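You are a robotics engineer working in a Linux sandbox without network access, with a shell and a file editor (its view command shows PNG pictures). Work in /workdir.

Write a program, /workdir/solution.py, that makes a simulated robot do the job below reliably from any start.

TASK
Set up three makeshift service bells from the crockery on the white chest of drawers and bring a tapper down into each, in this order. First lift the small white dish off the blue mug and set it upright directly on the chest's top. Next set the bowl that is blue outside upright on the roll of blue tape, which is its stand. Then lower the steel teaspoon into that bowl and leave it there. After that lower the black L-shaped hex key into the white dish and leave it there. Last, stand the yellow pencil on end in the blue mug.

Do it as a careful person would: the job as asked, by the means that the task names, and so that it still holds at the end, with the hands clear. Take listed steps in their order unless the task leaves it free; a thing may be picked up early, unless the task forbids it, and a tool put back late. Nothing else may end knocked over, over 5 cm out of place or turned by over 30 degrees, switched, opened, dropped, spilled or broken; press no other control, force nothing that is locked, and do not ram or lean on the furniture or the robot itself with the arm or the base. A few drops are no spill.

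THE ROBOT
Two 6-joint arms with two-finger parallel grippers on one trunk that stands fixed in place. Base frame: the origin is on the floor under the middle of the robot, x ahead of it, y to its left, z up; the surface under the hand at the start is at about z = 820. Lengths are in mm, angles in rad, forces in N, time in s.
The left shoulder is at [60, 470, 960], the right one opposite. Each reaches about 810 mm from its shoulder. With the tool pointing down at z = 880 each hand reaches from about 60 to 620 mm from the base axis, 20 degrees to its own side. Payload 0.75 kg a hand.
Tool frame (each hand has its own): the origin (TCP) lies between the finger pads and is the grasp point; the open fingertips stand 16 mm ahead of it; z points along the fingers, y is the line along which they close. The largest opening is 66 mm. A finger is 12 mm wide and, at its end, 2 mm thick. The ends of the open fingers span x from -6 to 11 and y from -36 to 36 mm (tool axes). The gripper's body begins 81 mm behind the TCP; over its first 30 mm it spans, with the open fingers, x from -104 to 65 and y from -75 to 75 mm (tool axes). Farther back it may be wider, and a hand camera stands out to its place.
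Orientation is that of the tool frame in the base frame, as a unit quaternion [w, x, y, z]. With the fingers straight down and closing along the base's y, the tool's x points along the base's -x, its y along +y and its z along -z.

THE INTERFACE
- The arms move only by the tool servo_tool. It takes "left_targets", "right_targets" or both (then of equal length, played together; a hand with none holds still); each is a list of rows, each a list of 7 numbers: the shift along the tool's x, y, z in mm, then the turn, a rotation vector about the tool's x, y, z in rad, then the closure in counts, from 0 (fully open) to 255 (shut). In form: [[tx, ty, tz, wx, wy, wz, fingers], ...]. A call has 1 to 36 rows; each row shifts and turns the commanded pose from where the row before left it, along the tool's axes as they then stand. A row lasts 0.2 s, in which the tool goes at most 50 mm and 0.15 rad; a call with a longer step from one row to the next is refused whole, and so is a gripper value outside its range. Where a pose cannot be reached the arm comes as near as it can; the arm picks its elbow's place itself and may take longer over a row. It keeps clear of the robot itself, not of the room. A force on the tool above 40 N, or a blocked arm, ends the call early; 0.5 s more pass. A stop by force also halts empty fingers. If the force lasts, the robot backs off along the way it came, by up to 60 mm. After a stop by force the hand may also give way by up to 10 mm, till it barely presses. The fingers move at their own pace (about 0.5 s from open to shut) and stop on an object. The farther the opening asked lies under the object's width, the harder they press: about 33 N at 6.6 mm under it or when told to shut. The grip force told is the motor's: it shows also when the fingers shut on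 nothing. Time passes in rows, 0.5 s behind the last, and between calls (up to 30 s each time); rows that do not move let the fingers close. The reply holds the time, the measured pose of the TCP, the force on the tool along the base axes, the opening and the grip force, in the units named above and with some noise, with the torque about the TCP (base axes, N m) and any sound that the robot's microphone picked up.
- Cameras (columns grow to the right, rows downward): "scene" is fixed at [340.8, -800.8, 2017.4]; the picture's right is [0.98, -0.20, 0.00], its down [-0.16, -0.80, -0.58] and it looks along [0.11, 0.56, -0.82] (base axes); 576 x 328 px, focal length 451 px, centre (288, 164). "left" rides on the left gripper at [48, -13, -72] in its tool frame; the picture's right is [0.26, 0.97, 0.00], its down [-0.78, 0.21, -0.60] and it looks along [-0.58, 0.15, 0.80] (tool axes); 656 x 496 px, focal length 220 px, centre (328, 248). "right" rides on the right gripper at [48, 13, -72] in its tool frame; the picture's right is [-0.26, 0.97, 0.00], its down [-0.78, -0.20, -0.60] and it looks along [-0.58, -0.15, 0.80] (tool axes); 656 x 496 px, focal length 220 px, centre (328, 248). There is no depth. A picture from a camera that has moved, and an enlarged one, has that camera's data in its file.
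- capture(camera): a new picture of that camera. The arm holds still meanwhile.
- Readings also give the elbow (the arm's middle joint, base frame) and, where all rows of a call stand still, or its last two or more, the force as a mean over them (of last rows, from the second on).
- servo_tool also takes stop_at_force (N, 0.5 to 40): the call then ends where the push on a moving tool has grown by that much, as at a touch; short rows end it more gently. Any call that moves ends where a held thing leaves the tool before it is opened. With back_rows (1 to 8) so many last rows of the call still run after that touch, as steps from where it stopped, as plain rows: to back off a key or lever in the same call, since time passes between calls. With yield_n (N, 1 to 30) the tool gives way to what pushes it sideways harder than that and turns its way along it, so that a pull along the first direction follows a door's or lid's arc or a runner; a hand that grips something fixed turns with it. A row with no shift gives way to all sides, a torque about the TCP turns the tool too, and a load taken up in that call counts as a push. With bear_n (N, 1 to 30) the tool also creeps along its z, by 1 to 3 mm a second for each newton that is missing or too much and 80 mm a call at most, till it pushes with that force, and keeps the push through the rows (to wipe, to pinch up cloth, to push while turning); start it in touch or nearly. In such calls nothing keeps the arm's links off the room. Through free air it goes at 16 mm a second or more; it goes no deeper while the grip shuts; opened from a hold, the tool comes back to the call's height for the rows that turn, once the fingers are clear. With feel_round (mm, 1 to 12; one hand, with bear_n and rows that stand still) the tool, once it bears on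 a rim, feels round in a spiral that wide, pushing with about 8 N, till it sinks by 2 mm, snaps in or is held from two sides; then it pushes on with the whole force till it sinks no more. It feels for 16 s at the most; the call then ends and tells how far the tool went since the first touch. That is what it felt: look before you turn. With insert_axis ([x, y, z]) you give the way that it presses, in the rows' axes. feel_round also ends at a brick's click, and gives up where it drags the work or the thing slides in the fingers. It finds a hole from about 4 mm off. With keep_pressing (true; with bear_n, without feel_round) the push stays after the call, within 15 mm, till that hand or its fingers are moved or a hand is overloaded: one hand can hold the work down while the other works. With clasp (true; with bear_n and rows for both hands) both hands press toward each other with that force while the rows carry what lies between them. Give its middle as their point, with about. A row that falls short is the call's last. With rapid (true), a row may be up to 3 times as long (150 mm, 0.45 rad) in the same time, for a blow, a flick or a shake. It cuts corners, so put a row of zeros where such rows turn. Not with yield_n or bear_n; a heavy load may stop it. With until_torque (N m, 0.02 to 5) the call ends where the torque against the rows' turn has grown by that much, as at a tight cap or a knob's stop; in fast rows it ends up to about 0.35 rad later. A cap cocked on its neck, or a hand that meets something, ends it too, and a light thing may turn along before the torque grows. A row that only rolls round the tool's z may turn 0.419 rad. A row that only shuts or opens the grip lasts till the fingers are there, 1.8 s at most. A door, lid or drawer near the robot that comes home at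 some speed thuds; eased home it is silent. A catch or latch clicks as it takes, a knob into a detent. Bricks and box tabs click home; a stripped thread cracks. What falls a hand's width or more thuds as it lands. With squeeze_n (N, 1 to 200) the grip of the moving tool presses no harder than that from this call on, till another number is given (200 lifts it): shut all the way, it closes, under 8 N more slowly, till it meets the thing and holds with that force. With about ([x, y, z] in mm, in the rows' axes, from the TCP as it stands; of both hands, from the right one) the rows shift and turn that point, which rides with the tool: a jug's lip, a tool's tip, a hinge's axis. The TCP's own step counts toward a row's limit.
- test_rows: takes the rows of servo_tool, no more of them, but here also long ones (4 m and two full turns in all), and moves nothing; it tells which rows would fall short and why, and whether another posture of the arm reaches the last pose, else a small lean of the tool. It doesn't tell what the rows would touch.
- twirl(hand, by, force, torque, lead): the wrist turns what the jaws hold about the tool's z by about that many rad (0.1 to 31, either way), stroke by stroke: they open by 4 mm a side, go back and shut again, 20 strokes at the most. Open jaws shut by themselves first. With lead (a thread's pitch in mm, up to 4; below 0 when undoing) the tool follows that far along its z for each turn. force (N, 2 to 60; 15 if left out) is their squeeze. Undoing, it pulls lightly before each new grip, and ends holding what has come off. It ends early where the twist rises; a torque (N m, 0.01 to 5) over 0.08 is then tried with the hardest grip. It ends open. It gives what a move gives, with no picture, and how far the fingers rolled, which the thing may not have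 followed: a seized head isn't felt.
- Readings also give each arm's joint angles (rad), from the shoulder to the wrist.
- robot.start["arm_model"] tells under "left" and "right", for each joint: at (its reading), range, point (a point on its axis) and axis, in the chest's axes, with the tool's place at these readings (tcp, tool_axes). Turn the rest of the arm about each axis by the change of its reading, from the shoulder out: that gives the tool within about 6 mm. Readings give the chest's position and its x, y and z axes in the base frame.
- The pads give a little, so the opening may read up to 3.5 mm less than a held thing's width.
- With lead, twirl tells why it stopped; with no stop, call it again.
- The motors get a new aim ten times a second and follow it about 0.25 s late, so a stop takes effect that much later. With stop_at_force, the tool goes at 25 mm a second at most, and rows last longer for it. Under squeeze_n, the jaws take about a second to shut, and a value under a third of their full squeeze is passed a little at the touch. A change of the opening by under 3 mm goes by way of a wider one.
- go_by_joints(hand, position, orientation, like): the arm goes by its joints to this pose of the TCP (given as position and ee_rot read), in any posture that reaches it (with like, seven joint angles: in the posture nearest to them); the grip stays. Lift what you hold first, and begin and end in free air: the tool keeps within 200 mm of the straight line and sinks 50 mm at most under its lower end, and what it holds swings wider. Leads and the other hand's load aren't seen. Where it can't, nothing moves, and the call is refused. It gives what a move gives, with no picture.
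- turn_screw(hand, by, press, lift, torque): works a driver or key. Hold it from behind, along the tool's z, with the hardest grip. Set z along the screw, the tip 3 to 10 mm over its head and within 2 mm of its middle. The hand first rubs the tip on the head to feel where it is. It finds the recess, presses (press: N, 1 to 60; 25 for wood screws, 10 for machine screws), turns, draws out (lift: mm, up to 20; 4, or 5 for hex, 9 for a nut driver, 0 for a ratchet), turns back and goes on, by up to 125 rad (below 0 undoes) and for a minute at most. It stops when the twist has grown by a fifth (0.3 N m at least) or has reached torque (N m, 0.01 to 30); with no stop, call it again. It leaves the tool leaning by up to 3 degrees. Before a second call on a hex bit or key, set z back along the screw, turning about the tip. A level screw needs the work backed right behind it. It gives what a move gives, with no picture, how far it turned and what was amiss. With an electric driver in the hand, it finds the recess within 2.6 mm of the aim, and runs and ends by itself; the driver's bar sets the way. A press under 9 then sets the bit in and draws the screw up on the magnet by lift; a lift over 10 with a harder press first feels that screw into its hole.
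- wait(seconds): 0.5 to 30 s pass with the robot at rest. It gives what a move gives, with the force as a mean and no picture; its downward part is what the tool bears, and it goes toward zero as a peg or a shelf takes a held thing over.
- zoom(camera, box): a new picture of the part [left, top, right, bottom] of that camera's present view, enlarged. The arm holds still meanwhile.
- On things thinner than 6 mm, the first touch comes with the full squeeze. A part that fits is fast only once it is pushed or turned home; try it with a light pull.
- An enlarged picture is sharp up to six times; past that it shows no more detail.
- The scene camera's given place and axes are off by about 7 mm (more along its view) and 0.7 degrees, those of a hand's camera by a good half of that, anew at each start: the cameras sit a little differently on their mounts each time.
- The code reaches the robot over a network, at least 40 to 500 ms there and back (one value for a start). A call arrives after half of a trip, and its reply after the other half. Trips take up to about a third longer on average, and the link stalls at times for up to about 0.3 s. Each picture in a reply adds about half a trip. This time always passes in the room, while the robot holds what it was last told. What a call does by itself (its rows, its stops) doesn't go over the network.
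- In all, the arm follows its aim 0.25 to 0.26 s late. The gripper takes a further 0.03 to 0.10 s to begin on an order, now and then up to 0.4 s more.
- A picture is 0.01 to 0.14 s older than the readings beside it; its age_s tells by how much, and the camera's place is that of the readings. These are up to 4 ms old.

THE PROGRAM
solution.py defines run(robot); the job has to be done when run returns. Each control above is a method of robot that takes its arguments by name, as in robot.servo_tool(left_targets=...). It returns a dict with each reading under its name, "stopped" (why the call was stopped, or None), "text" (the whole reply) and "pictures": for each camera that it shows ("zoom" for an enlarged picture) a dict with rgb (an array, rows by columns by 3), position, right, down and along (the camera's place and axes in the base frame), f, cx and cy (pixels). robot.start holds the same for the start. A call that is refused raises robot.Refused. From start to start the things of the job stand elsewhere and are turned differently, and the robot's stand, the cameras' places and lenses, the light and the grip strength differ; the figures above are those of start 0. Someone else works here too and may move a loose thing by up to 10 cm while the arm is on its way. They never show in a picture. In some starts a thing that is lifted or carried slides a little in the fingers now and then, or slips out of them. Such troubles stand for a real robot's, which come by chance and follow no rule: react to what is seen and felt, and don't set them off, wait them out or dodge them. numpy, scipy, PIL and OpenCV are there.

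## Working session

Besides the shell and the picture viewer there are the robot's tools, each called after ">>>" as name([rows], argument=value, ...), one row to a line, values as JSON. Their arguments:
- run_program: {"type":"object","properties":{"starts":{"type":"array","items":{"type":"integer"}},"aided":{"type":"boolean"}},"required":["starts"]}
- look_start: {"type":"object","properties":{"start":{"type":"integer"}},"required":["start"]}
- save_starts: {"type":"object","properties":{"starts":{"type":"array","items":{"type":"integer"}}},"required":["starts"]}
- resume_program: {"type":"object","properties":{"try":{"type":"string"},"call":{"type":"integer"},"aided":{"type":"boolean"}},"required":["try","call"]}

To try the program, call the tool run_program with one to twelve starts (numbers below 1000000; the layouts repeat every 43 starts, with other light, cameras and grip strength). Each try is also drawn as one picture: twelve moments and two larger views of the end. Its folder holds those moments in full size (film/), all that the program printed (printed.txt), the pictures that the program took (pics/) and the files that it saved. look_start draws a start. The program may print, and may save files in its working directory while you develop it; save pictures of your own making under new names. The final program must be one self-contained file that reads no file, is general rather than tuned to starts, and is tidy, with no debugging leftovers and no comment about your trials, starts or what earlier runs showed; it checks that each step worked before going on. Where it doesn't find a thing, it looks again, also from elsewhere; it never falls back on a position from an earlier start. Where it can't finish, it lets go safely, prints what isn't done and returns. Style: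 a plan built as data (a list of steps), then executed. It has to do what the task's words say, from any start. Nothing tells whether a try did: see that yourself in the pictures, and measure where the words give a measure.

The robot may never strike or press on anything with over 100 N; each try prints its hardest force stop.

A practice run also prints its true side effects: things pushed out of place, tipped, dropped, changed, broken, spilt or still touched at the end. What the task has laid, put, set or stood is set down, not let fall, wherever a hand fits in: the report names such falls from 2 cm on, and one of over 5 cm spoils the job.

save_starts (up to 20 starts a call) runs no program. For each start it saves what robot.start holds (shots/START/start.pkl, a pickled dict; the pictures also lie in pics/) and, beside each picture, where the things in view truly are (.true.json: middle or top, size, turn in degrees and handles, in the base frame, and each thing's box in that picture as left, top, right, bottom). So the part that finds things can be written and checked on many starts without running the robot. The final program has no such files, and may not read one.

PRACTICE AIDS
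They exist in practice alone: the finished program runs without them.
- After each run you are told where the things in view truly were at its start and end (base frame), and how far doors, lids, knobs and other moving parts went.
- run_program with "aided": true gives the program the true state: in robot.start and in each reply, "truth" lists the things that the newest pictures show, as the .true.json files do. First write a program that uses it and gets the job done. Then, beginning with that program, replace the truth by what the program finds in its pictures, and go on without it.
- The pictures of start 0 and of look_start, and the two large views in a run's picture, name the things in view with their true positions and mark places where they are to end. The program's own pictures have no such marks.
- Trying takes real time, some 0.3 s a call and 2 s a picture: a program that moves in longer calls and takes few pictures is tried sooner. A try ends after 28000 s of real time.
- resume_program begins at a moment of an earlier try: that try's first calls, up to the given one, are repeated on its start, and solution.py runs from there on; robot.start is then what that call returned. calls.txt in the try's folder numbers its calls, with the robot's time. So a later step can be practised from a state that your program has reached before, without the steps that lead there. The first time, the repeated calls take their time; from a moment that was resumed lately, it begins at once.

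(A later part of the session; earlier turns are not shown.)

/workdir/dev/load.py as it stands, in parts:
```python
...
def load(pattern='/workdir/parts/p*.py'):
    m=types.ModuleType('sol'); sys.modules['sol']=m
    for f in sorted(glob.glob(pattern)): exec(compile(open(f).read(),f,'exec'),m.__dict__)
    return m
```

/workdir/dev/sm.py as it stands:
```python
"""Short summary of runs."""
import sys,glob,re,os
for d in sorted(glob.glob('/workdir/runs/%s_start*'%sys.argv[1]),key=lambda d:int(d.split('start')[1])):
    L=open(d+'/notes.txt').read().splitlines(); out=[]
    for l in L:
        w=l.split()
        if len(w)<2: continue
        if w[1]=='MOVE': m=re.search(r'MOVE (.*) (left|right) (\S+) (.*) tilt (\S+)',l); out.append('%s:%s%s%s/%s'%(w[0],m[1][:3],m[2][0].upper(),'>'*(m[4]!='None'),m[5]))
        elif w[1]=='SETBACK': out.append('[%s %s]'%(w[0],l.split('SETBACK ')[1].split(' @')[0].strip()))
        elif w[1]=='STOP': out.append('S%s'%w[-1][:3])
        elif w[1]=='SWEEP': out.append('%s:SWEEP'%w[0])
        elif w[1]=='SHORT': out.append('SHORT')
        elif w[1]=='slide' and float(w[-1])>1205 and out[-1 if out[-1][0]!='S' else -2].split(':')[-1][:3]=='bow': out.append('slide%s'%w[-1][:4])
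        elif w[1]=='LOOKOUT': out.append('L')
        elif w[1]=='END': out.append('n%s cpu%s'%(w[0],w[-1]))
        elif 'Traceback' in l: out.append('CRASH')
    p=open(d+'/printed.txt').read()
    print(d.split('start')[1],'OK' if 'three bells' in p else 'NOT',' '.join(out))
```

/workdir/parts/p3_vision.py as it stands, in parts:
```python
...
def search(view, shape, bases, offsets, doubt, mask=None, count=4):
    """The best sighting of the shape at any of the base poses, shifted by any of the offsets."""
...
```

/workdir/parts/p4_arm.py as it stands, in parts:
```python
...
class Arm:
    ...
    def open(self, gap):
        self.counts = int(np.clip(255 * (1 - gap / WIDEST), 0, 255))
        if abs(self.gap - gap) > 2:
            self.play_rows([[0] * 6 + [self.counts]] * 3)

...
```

>>> run_program(starts=[103,104,105,106,107,108,109,110,111,112,114,115], aided=true)

```text
start 103: the program ran to its end; ended at 524 s after 291 calls; force stops 0; side effects: none; picture: runs/035_start103/film.png
truly, at the start (base frame, mm): small dish middle [470.0, -320.0, 926.0], turned 90.0 degrees; white chest top top [511.0, 100.0, 820.0], turned -90.0 degrees; cereal bowl middle [530.0, -170.0, 854.0], turned 90.0 degrees; masking tape middle [535.0, 131.0, 832.0], turned -10.0 degrees; teaspoon middle [362.0, -125.0, 827.0], turned -21.0 degrees; hex key middle [359.0, 108.0, 822.0], turned 138.0 degrees; pencil middle [319.0, -273.0, 824.0], turned 66.0 degrees; mug middle [470.0, -302.0, 867.0], turned 90.0 degrees; lid middle [470.0, 270.0, 1030.0], turned -110.0 degrees; water bottle middle [470.0, 270.0, 926.0], turned -110.0 degrees
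truly, at the end (base frame, mm): small dish middle [365.0, 21.0, 831.0], turned 90.0 degrees; white chest top top [511.0, 100.0, 820.0], turned -90.0 degrees; cereal bowl middle [542.0, 130.0, 871.0], turned 150.0 degrees; masking tape middle [542.0, 130.0, 832.0], turned -11.0 degrees; teaspoon middle [515.0, 131.0, 882.0], turned 0.0 degrees; hex key middle [377.0, 10.0, 838.0], turned 135.0 degrees; pencil middle [478.0, -337.0, 898.0], turned 106.0 degrees; mug middle [470.0, -302.0, 867.0], turned 90.0 degrees
truly, parts that move: top white chest drawer slides from 0 (shut) to 343 (open) mm: 0 at the start, 0 to 0 on the way, 0 at the end; second white chest drawer slides from 0 (shut) to 343 (open) mm: 0 at the start, 0 to 0 on the way, 0 at the end
The three bells are set up, each with its tapper.

start 104: the program ran to its end; ended at 511 s after 309 calls; force stops 0; side effects: none; picture: runs/035_start104/film.png
truly, at the start (base frame, mm): small dish middle [520.0, -191.0, 926.0], turned 90.0 degrees; white chest top top [561.0, 100.0, 820.0], turned -90.0 degrees; cereal bowl middle [682.0, -122.0, 854.0], turned -13.0 degrees; masking tape middle [538.0, 174.0, 832.0], turned 11.0 degrees; teaspoon middle [384.0, 5.0, 827.0], turned -139.0 degrees; hex key middle [401.0, 123.0, 822.0], turned 142.0 degrees; pencil middle [400.0, -151.0, 824.0], turned 86.0 degrees; mug middle [520.0, -173.0, 867.0], turned 90.0 degrees; lid middle [520.0, 399.0, 1030.0], turned -110.0 degrees; water bottle middle [520.0, 399.0, 926.0], turned -110.0 degrees
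truly, at the end (base frame, mm): small dish middle [604.0, -270.0, 831.0], turned 152.0 degrees; white chest top top [561.0, 100.0, 820.0], turned -90.0 degrees; cereal bowl middle [540.0, 171.0, 871.0], turned -14.0 degrees; masking tape middle [540.0, 171.0, 832.0], turned 11.0 degrees; teaspoon middle [565.0, 177.0, 884.0], turned -169.0 degrees; hex key middle [594.0, -282.0, 838.0], turned 59.0 degrees; pencil middle [535.0, -201.0, 898.0], turned 151.0 degrees; mug middle [520.0, -173.0, 867.0], turned 90.0 degrees
truly, parts that move: top white chest drawer slides from 0 (shut) to 343 (open) mm: 0 at the start, 0 to 0 on the way, 0 at the end; second white chest drawer slides from 0 (shut) to 343 (open) mm: 0 at the start, 0 to 0 on the way, 0 at the end
Setback: the hex key has slipped from the fingers.
The three bells are set up, each with its tapper.

start 105: the program ran to its end; ended at 475 s after 229 calls; force stops 0; side effects: none; picture: runs/035_start105/film.png
truly, at the start (base frame, mm): small dish middle [470.0, -274.0, 926.0], turned 90.0 degrees; white chest top top [511.0, 100.0, 820.0], turned -90.0 degrees; cereal bowl middle [661.0, -151.0, 854.0], turned 157.0 degrees; masking tape middle [412.0, 113.0, 832.0], turned 112.0 degrees; teaspoon middle [360.0, -161.0, 827.0], turned -177.0 degrees; hex key middle [382.0, 1.0, 822.0], turned -11.0 degrees; pencil middle [353.0, -265.0, 824.0], turned 134.0 degrees; mug middle [470.0, -256.0, 867.0], turned 90.0 degrees; lid middle [470.0, 316.0, 1030.0], turned -110.0 degrees; water bottle middle [470.0, 316.0, 926.0], turned -110.0 degrees
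truly, at the end (base frame, mm): small dish middle [506.0, -132.0, 831.0], turned 116.0 degrees; white chest top top [511.0, 100.0, 820.0], turned -90.0 degrees; cereal bowl middle [413.0, 114.0, 870.0], turned 172.0 degrees; masking tape middle [413.0, 114.0, 832.0], turned 112.0 degrees; teaspoon middle [423.0, 123.0, 887.0], turned -135.0 degrees; hex key middle [491.0, -127.0, 838.0], turned -16.0 degrees; pencil middle [479.0, -292.0, 898.0], turned -71.0 degrees; mug middle [470.0, -256.0, 867.0], turned 90.0 degrees; lid middle [470.0, 316.0, 1030.0], turned -110.0 degrees; water bottle middle [470.0, 316.0, 926.0], turned -110.0 degrees
truly, parts that move: top white chest drawer slides from 0 (shut) to 343 (open) mm: 0 at the start, 0 to 0 on the way, 0 at the end; second white chest drawer slides from 0 (shut) to 343 (open) mm: 0 at the start, 0 to 0 on the way, 0 at the end
The three bells are set up, each with its tapper.

start 106: the program ran to its end; ended at 487 s after 261 calls; force stops 0; side effects: none; picture: runs/035_start106/film.png
truly, at the start (base frame, mm): small dish middle [470.0, -179.0, 926.0], turned 90.0 degrees; white chest top top [511.0, 150.0, 820.0], turned -90.0 degrees; cereal bowl middle [627.0, -54.0, 854.0], turned -55.0 degrees; masking tape middle [494.0, 219.0, 832.0], turned -165.0 degrees; teaspoon middle [326.0, 9.0, 827.0], turned -126.0 degrees; hex key middle [378.0, 191.0, 822.0], turned -106.0 degrees; pencil middle [341.0, -161.0, 824.0], turned 107.0 degrees; mug middle [470.0, -161.0, 867.0], turned 90.0 degrees; lid middle [470.0, 411.0, 1030.0], turned -110.0 degrees; water bottle middle [470.0, 411.0, 926.0], turned -110.0 degrees
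truly, at the end (base frame, mm): small dish middle [406.0, -79.0, 831.0], turned 88.0 degrees; white chest top top [511.0, 150.0, 820.0], turned -90.0 degrees; cereal bowl middle [494.0, 220.0, 871.0], turned -51.0 degrees; masking tape middle [493.0, 220.0, 832.0], turned -164.0 degrees; teaspoon middle [505.0, 245.0, 883.0], turned -120.0 degrees; hex key middle [420.0, -85.0, 838.0], turned 151.0 degrees; pencil middle [484.0, -190.0, 897.0], turned 143.0 degrees; mug middle [469.0, -161.0, 867.0], turned 90.0 degrees; lid middle [470.0, 411.0, 1030.0], turned -110.0 degrees
truly, parts that move: top white chest drawer slides from 0 (shut) to 343 (open) mm: 0 at the start, 0 to 0 on the way, 0 at the end; second white chest drawer slides from 0 (shut) to 343 (open) mm: 0 at the start, 0 to 0 on the way, 0 at the end
The three bells are set up, each with its tapper.

start 107: the program ran to its end; ended at 493 s after 292 calls; force stops 0; side effects: none; picture: runs/035_start107/film.png
truly, at the start (base frame, mm): small dish middle [470.0, -103.0, 926.0], turned 90.0 degrees; white chest top top [511.0, 200.0, 820.0], turned -90.0 degrees; cereal bowl middle [530.0, 47.0, 854.0], turned 90.0 degrees; masking tape middle [649.0, 213.0, 832.0], turned 178.0 degrees; teaspoon middle [363.0, 220.0, 827.0], turned -26.0 degrees; hex key middle [344.0, 348.0, 822.0], turned -22.0 degrees; pencil middle [362.0, 26.0, 824.0], turned 157.0 degrees; mug middle [470.0, -85.0, 867.0], turned 90.0 degrees; lid middle [470.0, 487.0, 1030.0], turned -110.0 degrees; water bottle middle [470.0, 487.0, 926.0], turned -110.0 degrees
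truly, at the end (base frame, mm): small dish middle [354.0, -100.0, 831.0], turned 105.0 degrees; white chest top top [511.0, 200.0, 820.0], turned -90.0 degrees; cereal bowl middle [647.0, 213.0, 870.0], turned 86.0 degrees; masking tape middle [647.0, 213.0, 832.0], turned 179.0 degrees; teaspoon middle [666.0, 194.0, 883.0], turned 134.0 degrees; hex key middle [356.0, -116.0, 838.0], turned 105.0 degrees; pencil middle [468.0, -100.0, 913.0], turned 177.0 degrees; mug middle [469.0, -85.0, 867.0], turned 90.0 degrees
truly, parts that move: top white chest drawer slides from 0 (shut) to 343 (open) mm: 0 at the start, 0 to 0 on the way, 0 at the end; second white chest drawer slides from 0 (shut) to 343 (open) mm: 0 at the start, 0 to 0 on the way, 0 at the end
Setback: the bowl has slid in the fingers.
The three bells are set up, each with its tapper.

start 108: the program ran to its end; ended at 653 s after 341 calls; force stops 0; side effects: none; picture: runs/035_start108/film.png
truly, at the start (base frame, mm): small dish middle [470.0, -199.0, 926.0], turned 90.0 degrees; white chest top top [511.0, 100.0, 820.0], turned -90.0 degrees; cereal bowl middle [648.0, -105.0, 854.0], turned 153.0 degrees; masking tape middle [564.0, 169.0, 832.0], turned -12.0 degrees; teaspoon middle [508.0, 6.0, 827.0], turned 90.0 degrees; hex key middle [395.0, 165.0, 822.0], turned 39.0 degrees; pencil middle [389.0, -214.0, 824.0], turned -107.0 degrees; mug middle [470.0, -181.0, 867.0], turned 90.0 degrees; lid middle [470.0, 391.0, 1030.0], turned -110.0 degrees; water bottle middle [470.0, 391.0, 926.0], turned -110.0 degrees
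truly, at the end (base frame, mm): small dish middle [356.0, -90.0, 831.0], turned 95.0 degrees; white chest top top [511.0, 100.0, 820.0], turned -90.0 degrees; cereal bowl middle [564.0, 170.0, 871.0], turned 138.0 degrees; masking tape middle [565.0, 170.0, 832.0], turned -12.0 degrees; teaspoon middle [571.0, 145.0, 882.0], turned 104.0 degrees; hex key middle [364.0, -104.0, 838.0], turned 121.0 degrees; pencil middle [481.0, -215.0, 899.0], turned -56.0 degrees; mug middle [470.0, -180.0, 867.0], turned 92.0 degrees; lid middle [470.0, 391.0, 1030.0], turned -110.0 degrees; water bottle middle [470.0, 391.0, 926.0], turned -110.0 degrees
truly, parts that move: top white chest drawer slides from 0 (shut) to 343 (open) mm: 0 at the start, 0 to 0 on the way, 0 at the end; second white chest drawer slides from 0 (shut) to 343 (open) mm: 0 at the start, 0 to 0 on the way, 0 at the end
The three bells are set up, each with its tapper.

start 109: the program ran to its end; ended at 450 s after 226 calls; force stops 0; side effects: none; picture: runs/035_start109/film.png
truly, at the start (base frame, mm): small dish middle [470.0, -4.0, 926.0], turned 90.0 degrees; white chest top top [511.0, 300.0, 820.0], turned -90.0 degrees; cereal bowl middle [640.0, 122.0, 854.0], turned 4.0 degrees; masking tape middle [473.0, 343.0, 832.0], turned 161.0 degrees; teaspoon middle [431.0, 138.0, 827.0], turned 9.0 degrees; hex key middle [325.0, 375.0, 822.0], turned -89.0 degrees; pencil middle [400.0, -14.0, 824.0], turned -97.0 degrees; mug middle [470.0, 14.0, 867.0], turned 90.0 degrees; lid middle [470.0, 586.0, 1030.0], turned -110.0 degrees
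truly, at the end (base frame, mm): small dish middle [363.0, 196.0, 831.0], turned 80.0 degrees; white chest top top [511.0, 300.0, 820.0], turned -90.0 degrees; cereal bowl middle [475.0, 344.0, 871.0], turned 3.0 degrees; masking tape middle [474.0, 344.0, 832.0], turned 161.0 degrees; teaspoon middle [452.0, 331.0, 883.0], turned 29.0 degrees; hex key middle [365.0, 211.0, 838.0], turned -91.0 degrees; pencil middle [462.0, -1.0, 913.0], turned 99.0 degrees; mug middle [470.0, 14.0, 867.0], turned 90.0 degrees
truly, parts that move: top white chest drawer slides from 0 (shut) to 343 (open) mm: 0 at the start, 0 to 0 on the way, 0 at the end; second white chest drawer slides from 0 (shut) to 343 (open) mm: 0 at the start, 0 to 0 on the way, 0 at the end
The three bells are set up, each with its tapper.

start 110: the program ran to its end; ended at 410 s after 257 calls; force stops 0; side effects: none; picture: runs/035_start110/film.png
truly, at the start (base frame, mm): small dish middle [564.0, -40.0, 926.0], turned 90.0 degrees; white chest top top [511.0, 200.0, 820.0], turned -90.0 degrees; cereal bowl middle [630.0, 128.0, 854.0], turned 92.0 degrees; masking tape middle [645.0, 351.0, 832.0], turned 46.0 degrees; teaspoon middle [332.0, 132.0, 827.0], turned -132.0 degrees; hex key middle [441.0, 254.0, 822.0], turned 3.0 degrees; pencil middle [397.0, -43.0, 824.0], turned -155.0 degrees; mug middle [564.0, -22.0, 867.0], turned 90.0 degrees
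truly, at the end (base frame, mm): small dish middle [406.0, 72.0, 831.0], turned 87.0 degrees; white chest top top [511.0, 200.0, 820.0], turned -90.0 degrees; cereal bowl middle [643.0, 350.0, 871.0], turned 92.0 degrees; masking tape middle [644.0, 350.0, 832.0], turned 46.0 degrees; teaspoon middle [666.0, 363.0, 882.0], turned -149.0 degrees; hex key middle [395.0, 61.0, 838.0], turned 43.0 degrees; pencil middle [564.0, -40.0, 913.0], turned -72.0 degrees; mug middle [564.0, -23.0, 867.0], turned 90.0 degrees
truly, parts that move: top white chest drawer slides from 0 (shut) to 343 (open) mm: 0 at the start, 0 to 0 on the way, 0 at the end; second white chest drawer slides from 0 (shut) to 343 (open) mm: 0 at the start, 0 to 0 on the way, 0 at the end
Setback: the bowl is not where it was.
The three bells are set up, each with its tapper.

start 111: the program ran to its end; ended at 651 s after 309 calls; force stops 0; side effects: none; picture: runs/035_start111/film.png
truly, at the start (base frame, mm): small dish middle [470.0, -223.0, 926.0], turned 90.0 degrees; white chest top top [511.0, 100.0, 820.0], turned -90.0 degrees; cereal bowl middle [576.0, -57.0, 854.0], turned -176.0 degrees; masking tape middle [545.0, 117.0, 832.0], turned 41.0 degrees; teaspoon middle [363.0, 14.0, 827.0], turned 6.0 degrees; hex key middle [401.0, 135.0, 822.0], turned 158.0 degrees; pencil middle [344.0, -167.0, 824.0], turned 102.0 degrees; mug middle [470.0, -205.0, 867.0], turned 90.0 degrees; lid middle [470.0, 367.0, 1030.0], turned -110.0 degrees; water bottle middle [470.0, 367.0, 926.0], turned -110.0 degrees
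truly, at the end (base frame, mm): small dish middle [418.0, -69.0, 831.0], turned 90.0 degrees; cereal bowl middle [546.0, 120.0, 870.0], turned 171.0 degrees; masking tape middle [546.0, 120.0, 832.0], turned 41.0 degrees; teaspoon middle [559.0, 98.0, 883.0], turned 120.0 degrees; hex key middle [430.0, -83.0, 839.0], turned 135.0 degrees; pencil middle [470.0, -223.0, 913.0], turned -35.0 degrees; mug middle [469.0, -205.0, 867.0], turned 90.0 degrees; lid middle [470.0, 367.0, 1030.0], turned -110.0 degrees; water bottle middle [470.0, 367.0, 926.0], turned -110.0 degrees
truly, parts that move: top white chest drawer slides from 0 (shut) to 343 (open) mm: 0 at the start, 0 to 0 on the way, 0 at the end; second white chest drawer slides from 0 (shut) to 343 (open) mm: 0 at the start, 0 to 0 on the way, 0 at the end
Setback: the bowl is not where it was.
The three bells are set up, each with its tapper.

start 112: the program ran to its end; ended at 524 s after 272 calls; force stops 0; side effects: none; picture: runs/035_start112/film.png
truly, at the start (base frame, mm): small dish middle [470.0, -261.0, 926.0], turned 90.0 degrees; white chest top top [511.0, 100.0, 820.0], turned -90.0 degrees; cereal bowl middle [622.0, -109.0, 854.0], turned 64.0 degrees; masking tape middle [595.0, 147.0, 832.0], turned 63.0 degrees; teaspoon middle [365.0, 57.0, 827.0], turned 179.0 degrees; hex key middle [404.0, 143.0, 822.0], turned 132.0 degrees; pencil middle [334.0, -160.0, 824.0], turned 62.0 degrees; mug middle [470.0, -243.0, 867.0], turned 90.0 degrees; lid middle [470.0, 329.0, 1030.0], turned -110.0 degrees; water bottle middle [470.0, 329.0, 926.0], turned -110.0 degrees
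truly, at the end (base frame, mm): small dish middle [435.0, -121.0, 831.0], turned 57.0 degrees; white chest top top [511.0, 100.0, 820.0], turned -90.0 degrees; cereal bowl middle [595.0, 146.0, 871.0], turned 80.0 degrees; masking tape middle [595.0, 146.0, 832.0], turned 63.0 degrees; teaspoon middle [618.0, 146.0, 884.0], turned -180.0 degrees; hex key middle [448.0, -132.0, 838.0], turned 136.0 degrees; pencil middle [478.0, -278.0, 897.0], turned 118.0 degrees; mug middle [469.0, -243.0, 867.0], turned 90.0 degrees; lid middle [470.0, 329.0, 1030.0], turned -110.0 degrees; water bottle middle [470.0, 329.0, 926.0], turned -110.0 degrees
truly, parts that move: top white chest drawer slides from 0 (shut) to 343 (open) mm: 0 at the start, 0 to 0 on the way, 0 at the end; second white chest drawer slides from 0 (shut) to 343 (open) mm: 0 at the start, 0 to 0 on the way, 0 at the end
The three bells are set up, each with its tapper.

start 114: the program ran to its end; ended at 368 s after 230 calls; force stops 0; side effects: none; picture: runs/035_start114/film.png
truly, at the start (base frame, mm): small dish middle [553.0, -40.0, 926.0], turned 90.0 degrees; white chest top top [511.0, 200.0, 820.0], turned -90.0 degrees; cereal bowl middle [613.0, 110.0, 854.0], turned 90.0 degrees; masking tape middle [562.0, 297.0, 832.0], turned 105.0 degrees; teaspoon middle [336.0, 220.0, 827.0], turned -166.0 degrees; hex key middle [433.0, 388.0, 822.0], turned 107.0 degrees; pencil middle [430.0, 85.0, 824.0], turned -111.0 degrees; mug middle [553.0, -22.0, 867.0], turned 90.0 degrees
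truly, at the end (base frame, mm): small dish middle [369.0, -68.0, 831.0], turned 90.0 degrees; white chest top top [511.0, 200.0, 820.0], turned -90.0 degrees; cereal bowl middle [562.0, 297.0, 871.0], turned 89.0 degrees; masking tape middle [562.0, 297.0, 832.0], turned 105.0 degrees; teaspoon middle [583.0, 303.0, 885.0], turned -165.0 degrees; hex key middle [374.0, -82.0, 838.0], turned 104.0 degrees; pencil middle [571.0, -46.0, 897.0], turned 163.0 degrees; mug middle [553.0, -23.0, 867.0], turned 89.0 degrees
truly, parts that move: top white chest drawer slides from 0 (shut) to 343 (open) mm: 0 at the start, 0 to 0 on the way, 0 at the end; second white chest drawer slides from 0 (shut) to 343 (open) mm: 0 at the start, 0 to 0 on the way, 0 at the end
The three bells are set up, each with its tapper.

start 115: the program ran to its end; ended at 495 s after 249 calls; force stops 0; side effects: none; picture: runs/035_start115/film.png
truly, at the start (base frame, mm): small dish middle [470.0, -110.0, 926.0], turned 90.0 degrees; white chest top top [511.0, 200.0, 820.0], turned -90.0 degrees; cereal bowl middle [614.0, 60.0, 854.0], turned -5.0 degrees; masking tape middle [636.0, 238.0, 832.0], turned 176.0 degrees; teaspoon middle [439.0, 41.0, 827.0], turned 49.0 degrees; hex key middle [365.0, 259.0, 822.0], turned -152.0 degrees; pencil middle [317.0, -54.0, 824.0], turned -107.0 degrees; mug middle [470.0, -92.0, 867.0], turned 90.0 degrees; lid middle [470.0, 480.0, 1030.0], turned -110.0 degrees; water bottle middle [470.0, 480.0, 926.0], turned -110.0 degrees
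truly, at the end (base frame, mm): small dish middle [368.0, 109.0, 831.0], turned 133.0 degrees; white chest top top [511.0, 200.0, 820.0], turned -90.0 degrees; cereal bowl middle [637.0, 237.0, 871.0], turned -2.0 degrees; masking tape middle [636.0, 237.0, 832.0], turned 176.0 degrees; teaspoon middle [654.0, 218.0, 883.0], turned 136.0 degrees; hex key middle [380.0, 116.0, 838.0], turned -150.0 degrees; pencil middle [484.0, -122.0, 898.0], turned 150.0 degrees; mug middle [469.0, -92.0, 867.0], turned 90.0 degrees
truly, parts that move: top white chest drawer slides from 0 (shut) to 343 (open) mm: 0 at the start, 0 to 0 on the way, 0 at the end; second white chest drawer slides from 0 (shut) to 343 (open) mm: 0 at the start, 0 to 0 on the way, 0 at the end
Setback: the bowl is not where it was.
The three bells are set up, each with its tapper.
```

```bash
cd /workdir && python dev/sm.py 035; grep -v locate runs/035_start107/notes.txt | awk '$1>=40 && $1<=110' | cut -c1-200; python - <<'EOF'
import cv2,glob,numpy as np
fs=sorted(glob.glob('/workdir/runs/035_start103/pics/*scene.png'))
ims=[cv2.imread(f) for f in (fs[1],fs[-1])]
cv2.imwrite('/tmp/m.png',np.hstack(ims))
EOF
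```

```text
103 OK 7:disR>/17 45:bowR>/18 86:bowL/18 132:spoL/30 185:hexL/0 225:penR/12 n291 cpu100
104 OK L 12:disR>/17 58:bowR>/23 slide1229 102:bowL/18 145:spoL/0 191:hexL>/15 S525 [210 the hex key has slipped from the fingers] 216:hexR/30 262:penR/25 n309 cpu111
105 OK 5:disR>/17 47:bowR/18 89:spoR/15 134:hexR/30 176:penR/25 L n229 cpu112
106 OK 7:disR>/17 43:bowR>/23 slide1205 84:bowL/18 125:spoL/0 170:hexL/15 216:penR/35 n261 cpu89
107 OK 8:disR>/17 47:bowL/18 [60 the bowl has slid in the fingers] SHORT 84:bowL/18 133:spoL/0 185:hexL/15 230:penL/25 n292 cpu92
108 OK 8:disR>/17 52:bowR>/23 97:bowL/18 148:spoR>/30 197:spoL/0 247:hexL/0 290:penR/25 L n341 cpu185
109 OK 7:disL>/17 48:bowL/18 95:spoL/0 136:hexL/0 174:penR/35 n226 cpu126
110 OK 6:disR>/23 47:bowL/18 [57 the bowl is not where it was] 65:bowL/18 105:spoL/0 150:hexL/0 192:penR/25 n257 cpu80
111 OK 8:disR>/17 49:bowL/40 [55 the bowl is not where it was] 63:bowR>/23 105:bowL/33 slide1235 155:spoL/0 201:hexL/15 241:penR/25 n309 cpu124
112 OK 7:disR>/17 47:bowR>/18 86:bowL/18 129:spoL/0 180:hexL/15 224:penR/12 n272 cpu126
114 OK 6:disR>/23 50:bowL/18 97:spoL/0 139:hexL/15 178:penL/12 n230 cpu65
115 OK 7:disR>/17 50:bowL/18 [56 the bowl is not where it was] 63:bowL/18 110:spoL/0 164:hexL/0 201:penL/12 n249 cpu103
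  40 release [ 0.2  1.6 -0.5  0.1 -0.6  0.2]  @ [ 354 -100] z[819 846] y105 t2
  47 map mug 0.97 dish 0.93 bowl 0.89 tape 1.00 bott 1.00 
  47 map penc 0.80 hex  0.91 spoo 0.72 
  47 MAP mug [466 -97 820] t0 | bowl [527  53 820] t0 | tape [647 218 820] t0 | bott [468 483 820] t0 | penc [353  33 819] t0 | hex  [335 339 820] t0 | spoo [363 219 820] t0 | dish [351 -96 819] t0
  47 TRUTH dish [ 354 -100  831] y105 t0 | bowl [530  47 854] y90 t0 | tape [649 213 832] y178 t0 | poon [363 220 827] y-26 t0 |  key [344 348 822] y-22 t0 | ncil [362  26 824] y157 t0 | mug [469 -85 
  47 MOVE bowl left 0.0 None tilt 18 
  51 find bowl 0.95/0.89/2.44 [-0.3 -0.2  0.5 -0.2  0.1  0. ]  @ [530  47] z[820 888] y90 t0
  53 find bowl 0.95/0.86/2.44 [-0.1 -0.1  0.1 -0.1  0.1  0. ]  @ [530  47] z[820 888] y90 t0
  57 descend [26.4  6.2 -0.1] [-1.  -0.5 -0.1 -0.   0.1 -0. ] 
  58 shut 11.2 [-0.3  0.3 -1.7  0.1 -0.   0.4]  @ [531  45] z[819 889] y89 t1
  58 slide [0. 0. 0.] 1056.22381684496 
  60 load bowl 0.33 0.61 [-13.8   0.4   5.3  -1.8  -8.6  -1.3] gap 5.9  @ [527  46] z[820 916] y85 t8
  60 SETBACK the bowl has slid in the fingers  @ [527  46] z[820 916] y85 t8
  65 load bowl 0.36 0.54 [-14.   -2.2   5.5  -0.7  -7.8  -1.1] gap 4.0  @ [529  45] z[815 903] y85 t6
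  66 load bowl 0.41 0.54 [-12.1  -6.2   9.3   2.   -6.   -0.5] gap 4.0  @ [529  45] z[815 903] y85 t6
  76 touch [16.5 16.2 16.2 16.6] 
  77 release [ 0.  -0.6 16.7 -0.1 -0.2 -0.2]  @ [534  41] z[816 896] y84 t4
  78 SHORT , approached as far as the arm can: row 1 (row 1: the arm can't take that pose from this posture; short by 0.0 mm and 0.07 rad)
  84 map mug 0.97 dish 0.93 bowl 0.91 tape 1.00 bott 1.00 
  84 map penc 0.80 hex  0.91 spoo 0.75 
  84 MAP mug [466 -97 820] t0 | tape [647 218 820] t0 | bott [468 484 819] t0 | penc [356  32 819] t0 | hex  [335 339 820] t0 | spoo [363 219 820] t0 | dish [351 -96 819] t0 | bowl [533  46 820] t0
  84 TRUTH dish [ 354 -100  831] y105 t0 | bowl [536  40 854] y84 t0 | tape [649 213 832] y178 t0 | poon [363 220 827] y-26 t0 |  key [344 348 822] y-22 t0 | ncil [362  26 824] y157 t0 | mug [469 -85 
  84 MOVE bowl left 0.0 None tilt 18 
  88 find bowl 1.00/0.67/2.43 [ 0.1 -0.   0.   0.  -0.1 -0.1]  @ [536  40] z[820 888] y84 t0
  92 find bowl 1.00/0.62/2.43 [ 0.2 -0.1 -0.1  0.  -0.1 -0.2]  @ [536  40] z[820 888] y84 t0
  97 descend [26.6  5.7  3.  -1.8] [-0.3 -0.5 -1.8 -0.2 -0.2  0.1] 
  98 shut 10.1 [-0.5  0.  -3.3  0.  -0.2 -0.1]  @ [536  40] z[820 888] y84 t0
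  98 slide [0. 0. 0.] 1067.7630596830838 
 102 load bowl 1.00 0.30 [-0.9  4.6  1.6 -4.7  0.1 -0.8] gap 10.1  @ [536  42] z[856 942] y85 t5
 104 load bowl 0.96 0.30 [ 0.1  0.3 -0.4 -0.3  0.   0. ] gap 10.1  @ [647 214] z[885 958] y83 t2
 104 find tape 0.98/0.13/0.60 [-0.   0.1  0.   0.   0.   0. ]  @ [647 214] z[885 958] y83 t2
 108 find tape 1.00/0.66/0.93 [-0.1 -0.6  0.1  0.  -0.  -0. ]  @ [647 214] z[886 959] y83 t2
```

View /tmp/m.png

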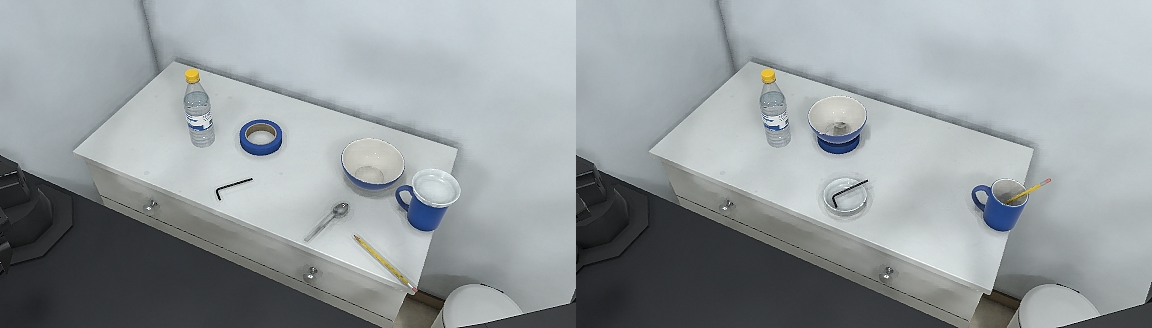

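```bash
cd /workdir && python - <<'EOF'
import glob,re,collections
C=collections.defaultdict(list); n=0
for d in sorted(glob.glob('/workdir/runs/0*_start*')):
    k=int(d.split('/')[-1][:3])
    if k in(32,33,28) or k<15: continue
    try: p=open(d+'/printed.txt').read()
    except: continue
    n+=1; ok='three bells' in p
    for s in set(re.findall(r'Setback: (.*)\.',p)): C[s].append(d.split('/')[-1].replace('_start',':')+('' if ok else '!'))
print(n)
for s,v in sorted(C.items(),key=lambda e:-len(e[1])): print(len(v),s,' '.join(v[-12:]))
EOF
```

```text
99
17 the bowl is not where it was 024:24 027:21 027:30 029:43 031:74 034:100 034:94 034:96 034:98 035:110 035:111 035:115
8 the hex key has slipped from the fingers 018:19 018:25! 024:24 027:23 030:52 030:67 031:70! 035:104
6 the spoon has slipped from the fingers 018:20! 018:9 027:25 027:27 030:56 034:95
4 the spoon is not where it was 018:20! 031:92 034:97 034:99
3 the pencil is not where it was 018:8 030:60 034:103
3 the bowl has slid in the fingers 023:20! 030:65 035:107
2 the hex key is not where it was 023:20! 029:55
2 the dish is not where it was 027:24 027:25
2 the dish has slipped from the fingers 027:25 031:71
2 the fingers have no sound grip on the hex key 027:29 029:59
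1 the left arm is held up 018:13
1 the fingers have no sound grip on the bowl 018:18!
1 the fingers have no sound grip on the spoon 018:20!
1 the spoon has slid in the fingers 018:20!
1 the hex key can't be set down as it is held 018:25!
1 the bowl has slipped from the fingers 018:8
1 the left arm doesn't get to where it is sent 024:28!
1 the mug is not where it was 025:27!
1 the hex key doesn't show where it was 030:66
1 the spoon doesn't show where it was 031:92
```

```bash
cd /workdir && python - <<'EOF'
import glob,re,collections,pickle,numpy as np
np.set_printoptions(precision=0,suppress=True)
for d in sorted(glob.glob('/workdir/runs/0*_start*')):
    k=int(d.split('/')[-1][:3])
    if k<15: continue
    try: L=open(d+'/notes.txt').read().splitlines()
    except: continue
    if not any('slipped' in l for l in L): continue
    calls={}
    f=open(d+'/calls.pkl','rb')
    while True:
        try: n,name,kw,r=pickle.load(f); calls[n]=r
        except Exception: break
    for l in L:
        w=l.split()
        if len(w)<2: continue
        if w[1]=='MOVE': hand='left' if ' left ' in l else 'right'; what=w[2]
        if w[1]=='shut': s=int(w[0])
        if w[1]=='SETBACK' and 'slipped' in l:
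            n=int(w[0]); P=lambda i:np.array(calls[i][hand+'_position'])
            nxt=[m for m in L if 'TRUTH' in m and int(m.split()[0])>n]
            key={'hex':' key','spoon':'poon','dish':'dish','bowl':'bowl','pencil':'ncil'}[what]
            t=re.search(key+r' \[.*?t\d+',nxt[0]) if nxt else None
            print(d[-12:],what,'+%d calls'%(n-s),'%.1fs'%(calls[n]['clock']-calls[s]['clock']),P(s),'->',P(n-1),P(n),t and t[0])
EOF
```

```text
/018_start19 hex +4 calls 5.9s [341.   2. 837.] -> [342.  -1. 900.] [429. -83. 928.]  key [388 -23 822] y-26 t0Traceback (most recent call last):
  File "<stdin>", line 24, in <module>
  File "<stdin>", line 20, in <lambda>
KeyError: 'left_position'
```

```bash
cd /workdir && cat > /tmp/sl.py <<'EOF'
import glob,re,collections,pickle,numpy as np
np.set_printoptions(precision=0,suppress=True)
for d in sorted(glob.glob('/workdir/runs/0*_start*')):
    k=int(d.split('/')[-1][:3])
    if k<15: continue
    try: L=open(d+'/notes.txt').read().splitlines()
    except: continue
    if not any('slipped' in l for l in L): continue
    calls={}
    f=open(d+'/calls.pkl','rb')
    while True:
        try: n,name,kw,r=pickle.load(f); calls[n]=r if 'left_position' in r else calls[n-1]
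        except Exception: break
    for l in L:
        w=l.split()
        if len(w)<2: continue
        if w[1]=='MOVE': hand='left' if ' left ' in l else 'right'; what=w[2]
        if w[1]=='shut': s=int(w[0])
        if w[1]=='SETBACK' and 'slipped' in l:
            n=int(w[0]); P=lambda i:np.array(calls[i][hand+'_position'])
            nxt=[m for m in L if 'TRUTH' in m and int(m.split()[0])>n]
            key={'hex':' key','spoon':'poon','dish':'dish','bowl':'bowl','pencil':'ncil'}[what]
            t=re.search(key+r' \[.*?t\d+',nxt[0]) if nxt else None
            print(d[-12:],what,'+%d calls'%(n-s),'%.1fs'%(calls[n]['clock']-calls[s]['clock']),P(s),'->',P(n-1),P(n),t and t[0])
EOF
python /tmp/sl.py
```

```text
/018_start19 hex +4 calls 5.9s [341.   2. 837.] -> [342.  -1. 900.] [429. -83. 928.]  key [388 -23 822] y-26 t0
/018_start20 spoon +3 calls 3.9s [354.  43. 835.] -> [355.  42. 879.] [356.  40. 954.] poon [335  14 827] y-130 t18
/018_start20 spoon +4 calls 7.0s [373.  42. 834.] -> [375.  45. 956.] [478. 181. 993.] poon [515 138 828] y-146 t176
/018_start25 hex +3 calls 4.1s [404. 150. 838.] -> [402. 153. 884.] [401. 154. 944.]  key [442 276 822] y-174 t180
s/018_start8 bowl +7 calls 12.2s [571.  28. 877.] -> [562.  45. 923.] [ 547.   78. 1034.] bowl [537  85 855] y-179 t2
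s/018_start9 spoon +1 calls 1.7s [297. 115. 839.] -> [297. 115. 839.] [297. 116. 881.] poon [300 130 827] y87 t0
/024_start24 hex +1 calls 1.6s [404. 233. 836.] -> [404. 233. 836.] [402. 234. 875.]  key [426 256 822] y6 t0
/027_start23 hex +3 calls 5.6s [308. 371. 836.] -> [308. 371. 882.] [353. 267. 902.]  key [353 357 822] y-95 t0
/027_start23 hex +1 calls 1.9s [341. 393. 835.] -> [341. 393. 835.] [338. 393. 878.]  key [352 364 822] y-96 t0
/027_start25 dish +1 calls 1.9s [ 441. -190.  938.] -> [ 441. -190.  938.] [ 441. -187.  985.] dish [ 458 -208  926] y98 t0
/027_start25 spoon +1 calls 1.6s [339.  13. 837.] -> [339.  13. 837.] [339.  14. 885.] poon [358  12 827] y9 t18
/027_start27 spoon +1 calls 1.6s [342. 177. 836.] -> [342. 177. 836.] [346. 179. 881.] poon [351 159 828] y74 t176
/030_start52 hex +1 calls 1.7s [444. 128. 839.] -> [444. 128. 839.] [442. 128. 887.]  key [461 152 822] y-72 t0
/030_start56 spoon +1 calls 1.8s [ 365. -100.  835.] -> [ 365. -100.  835.] [ 359. -102.  879.] poon [ 361 -120  827] y103 t18
/030_start67 hex +1 calls 1.8s [443. 237. 837.] -> [443. 237. 837.] [442. 238. 879.]  key [434 262 822] y10 t0
/033_start10 spoon +3 calls 6.2s [362. 290. 836.] -> [361. 292. 870.] [410. 114. 885.] poon [402 181 827] y-82 t18
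/033_start24 hex +1 calls 1.6s [480.  85. 838.] -> [480.  85. 838.] [474.  88. 886.]  key [448  72 822] y-28 t180
/034_start95 spoon +1 calls 1.6s [295. 112. 839.] -> [295. 112. 839.] [295. 113. 883.] poon [299 135 827] y90 t5
035_start104 hex +3 calls 7.0s [406. 139. 837.] -> [404. 142. 880.] [377.  35. 880.]  key [409  26 822] y86 t0
```

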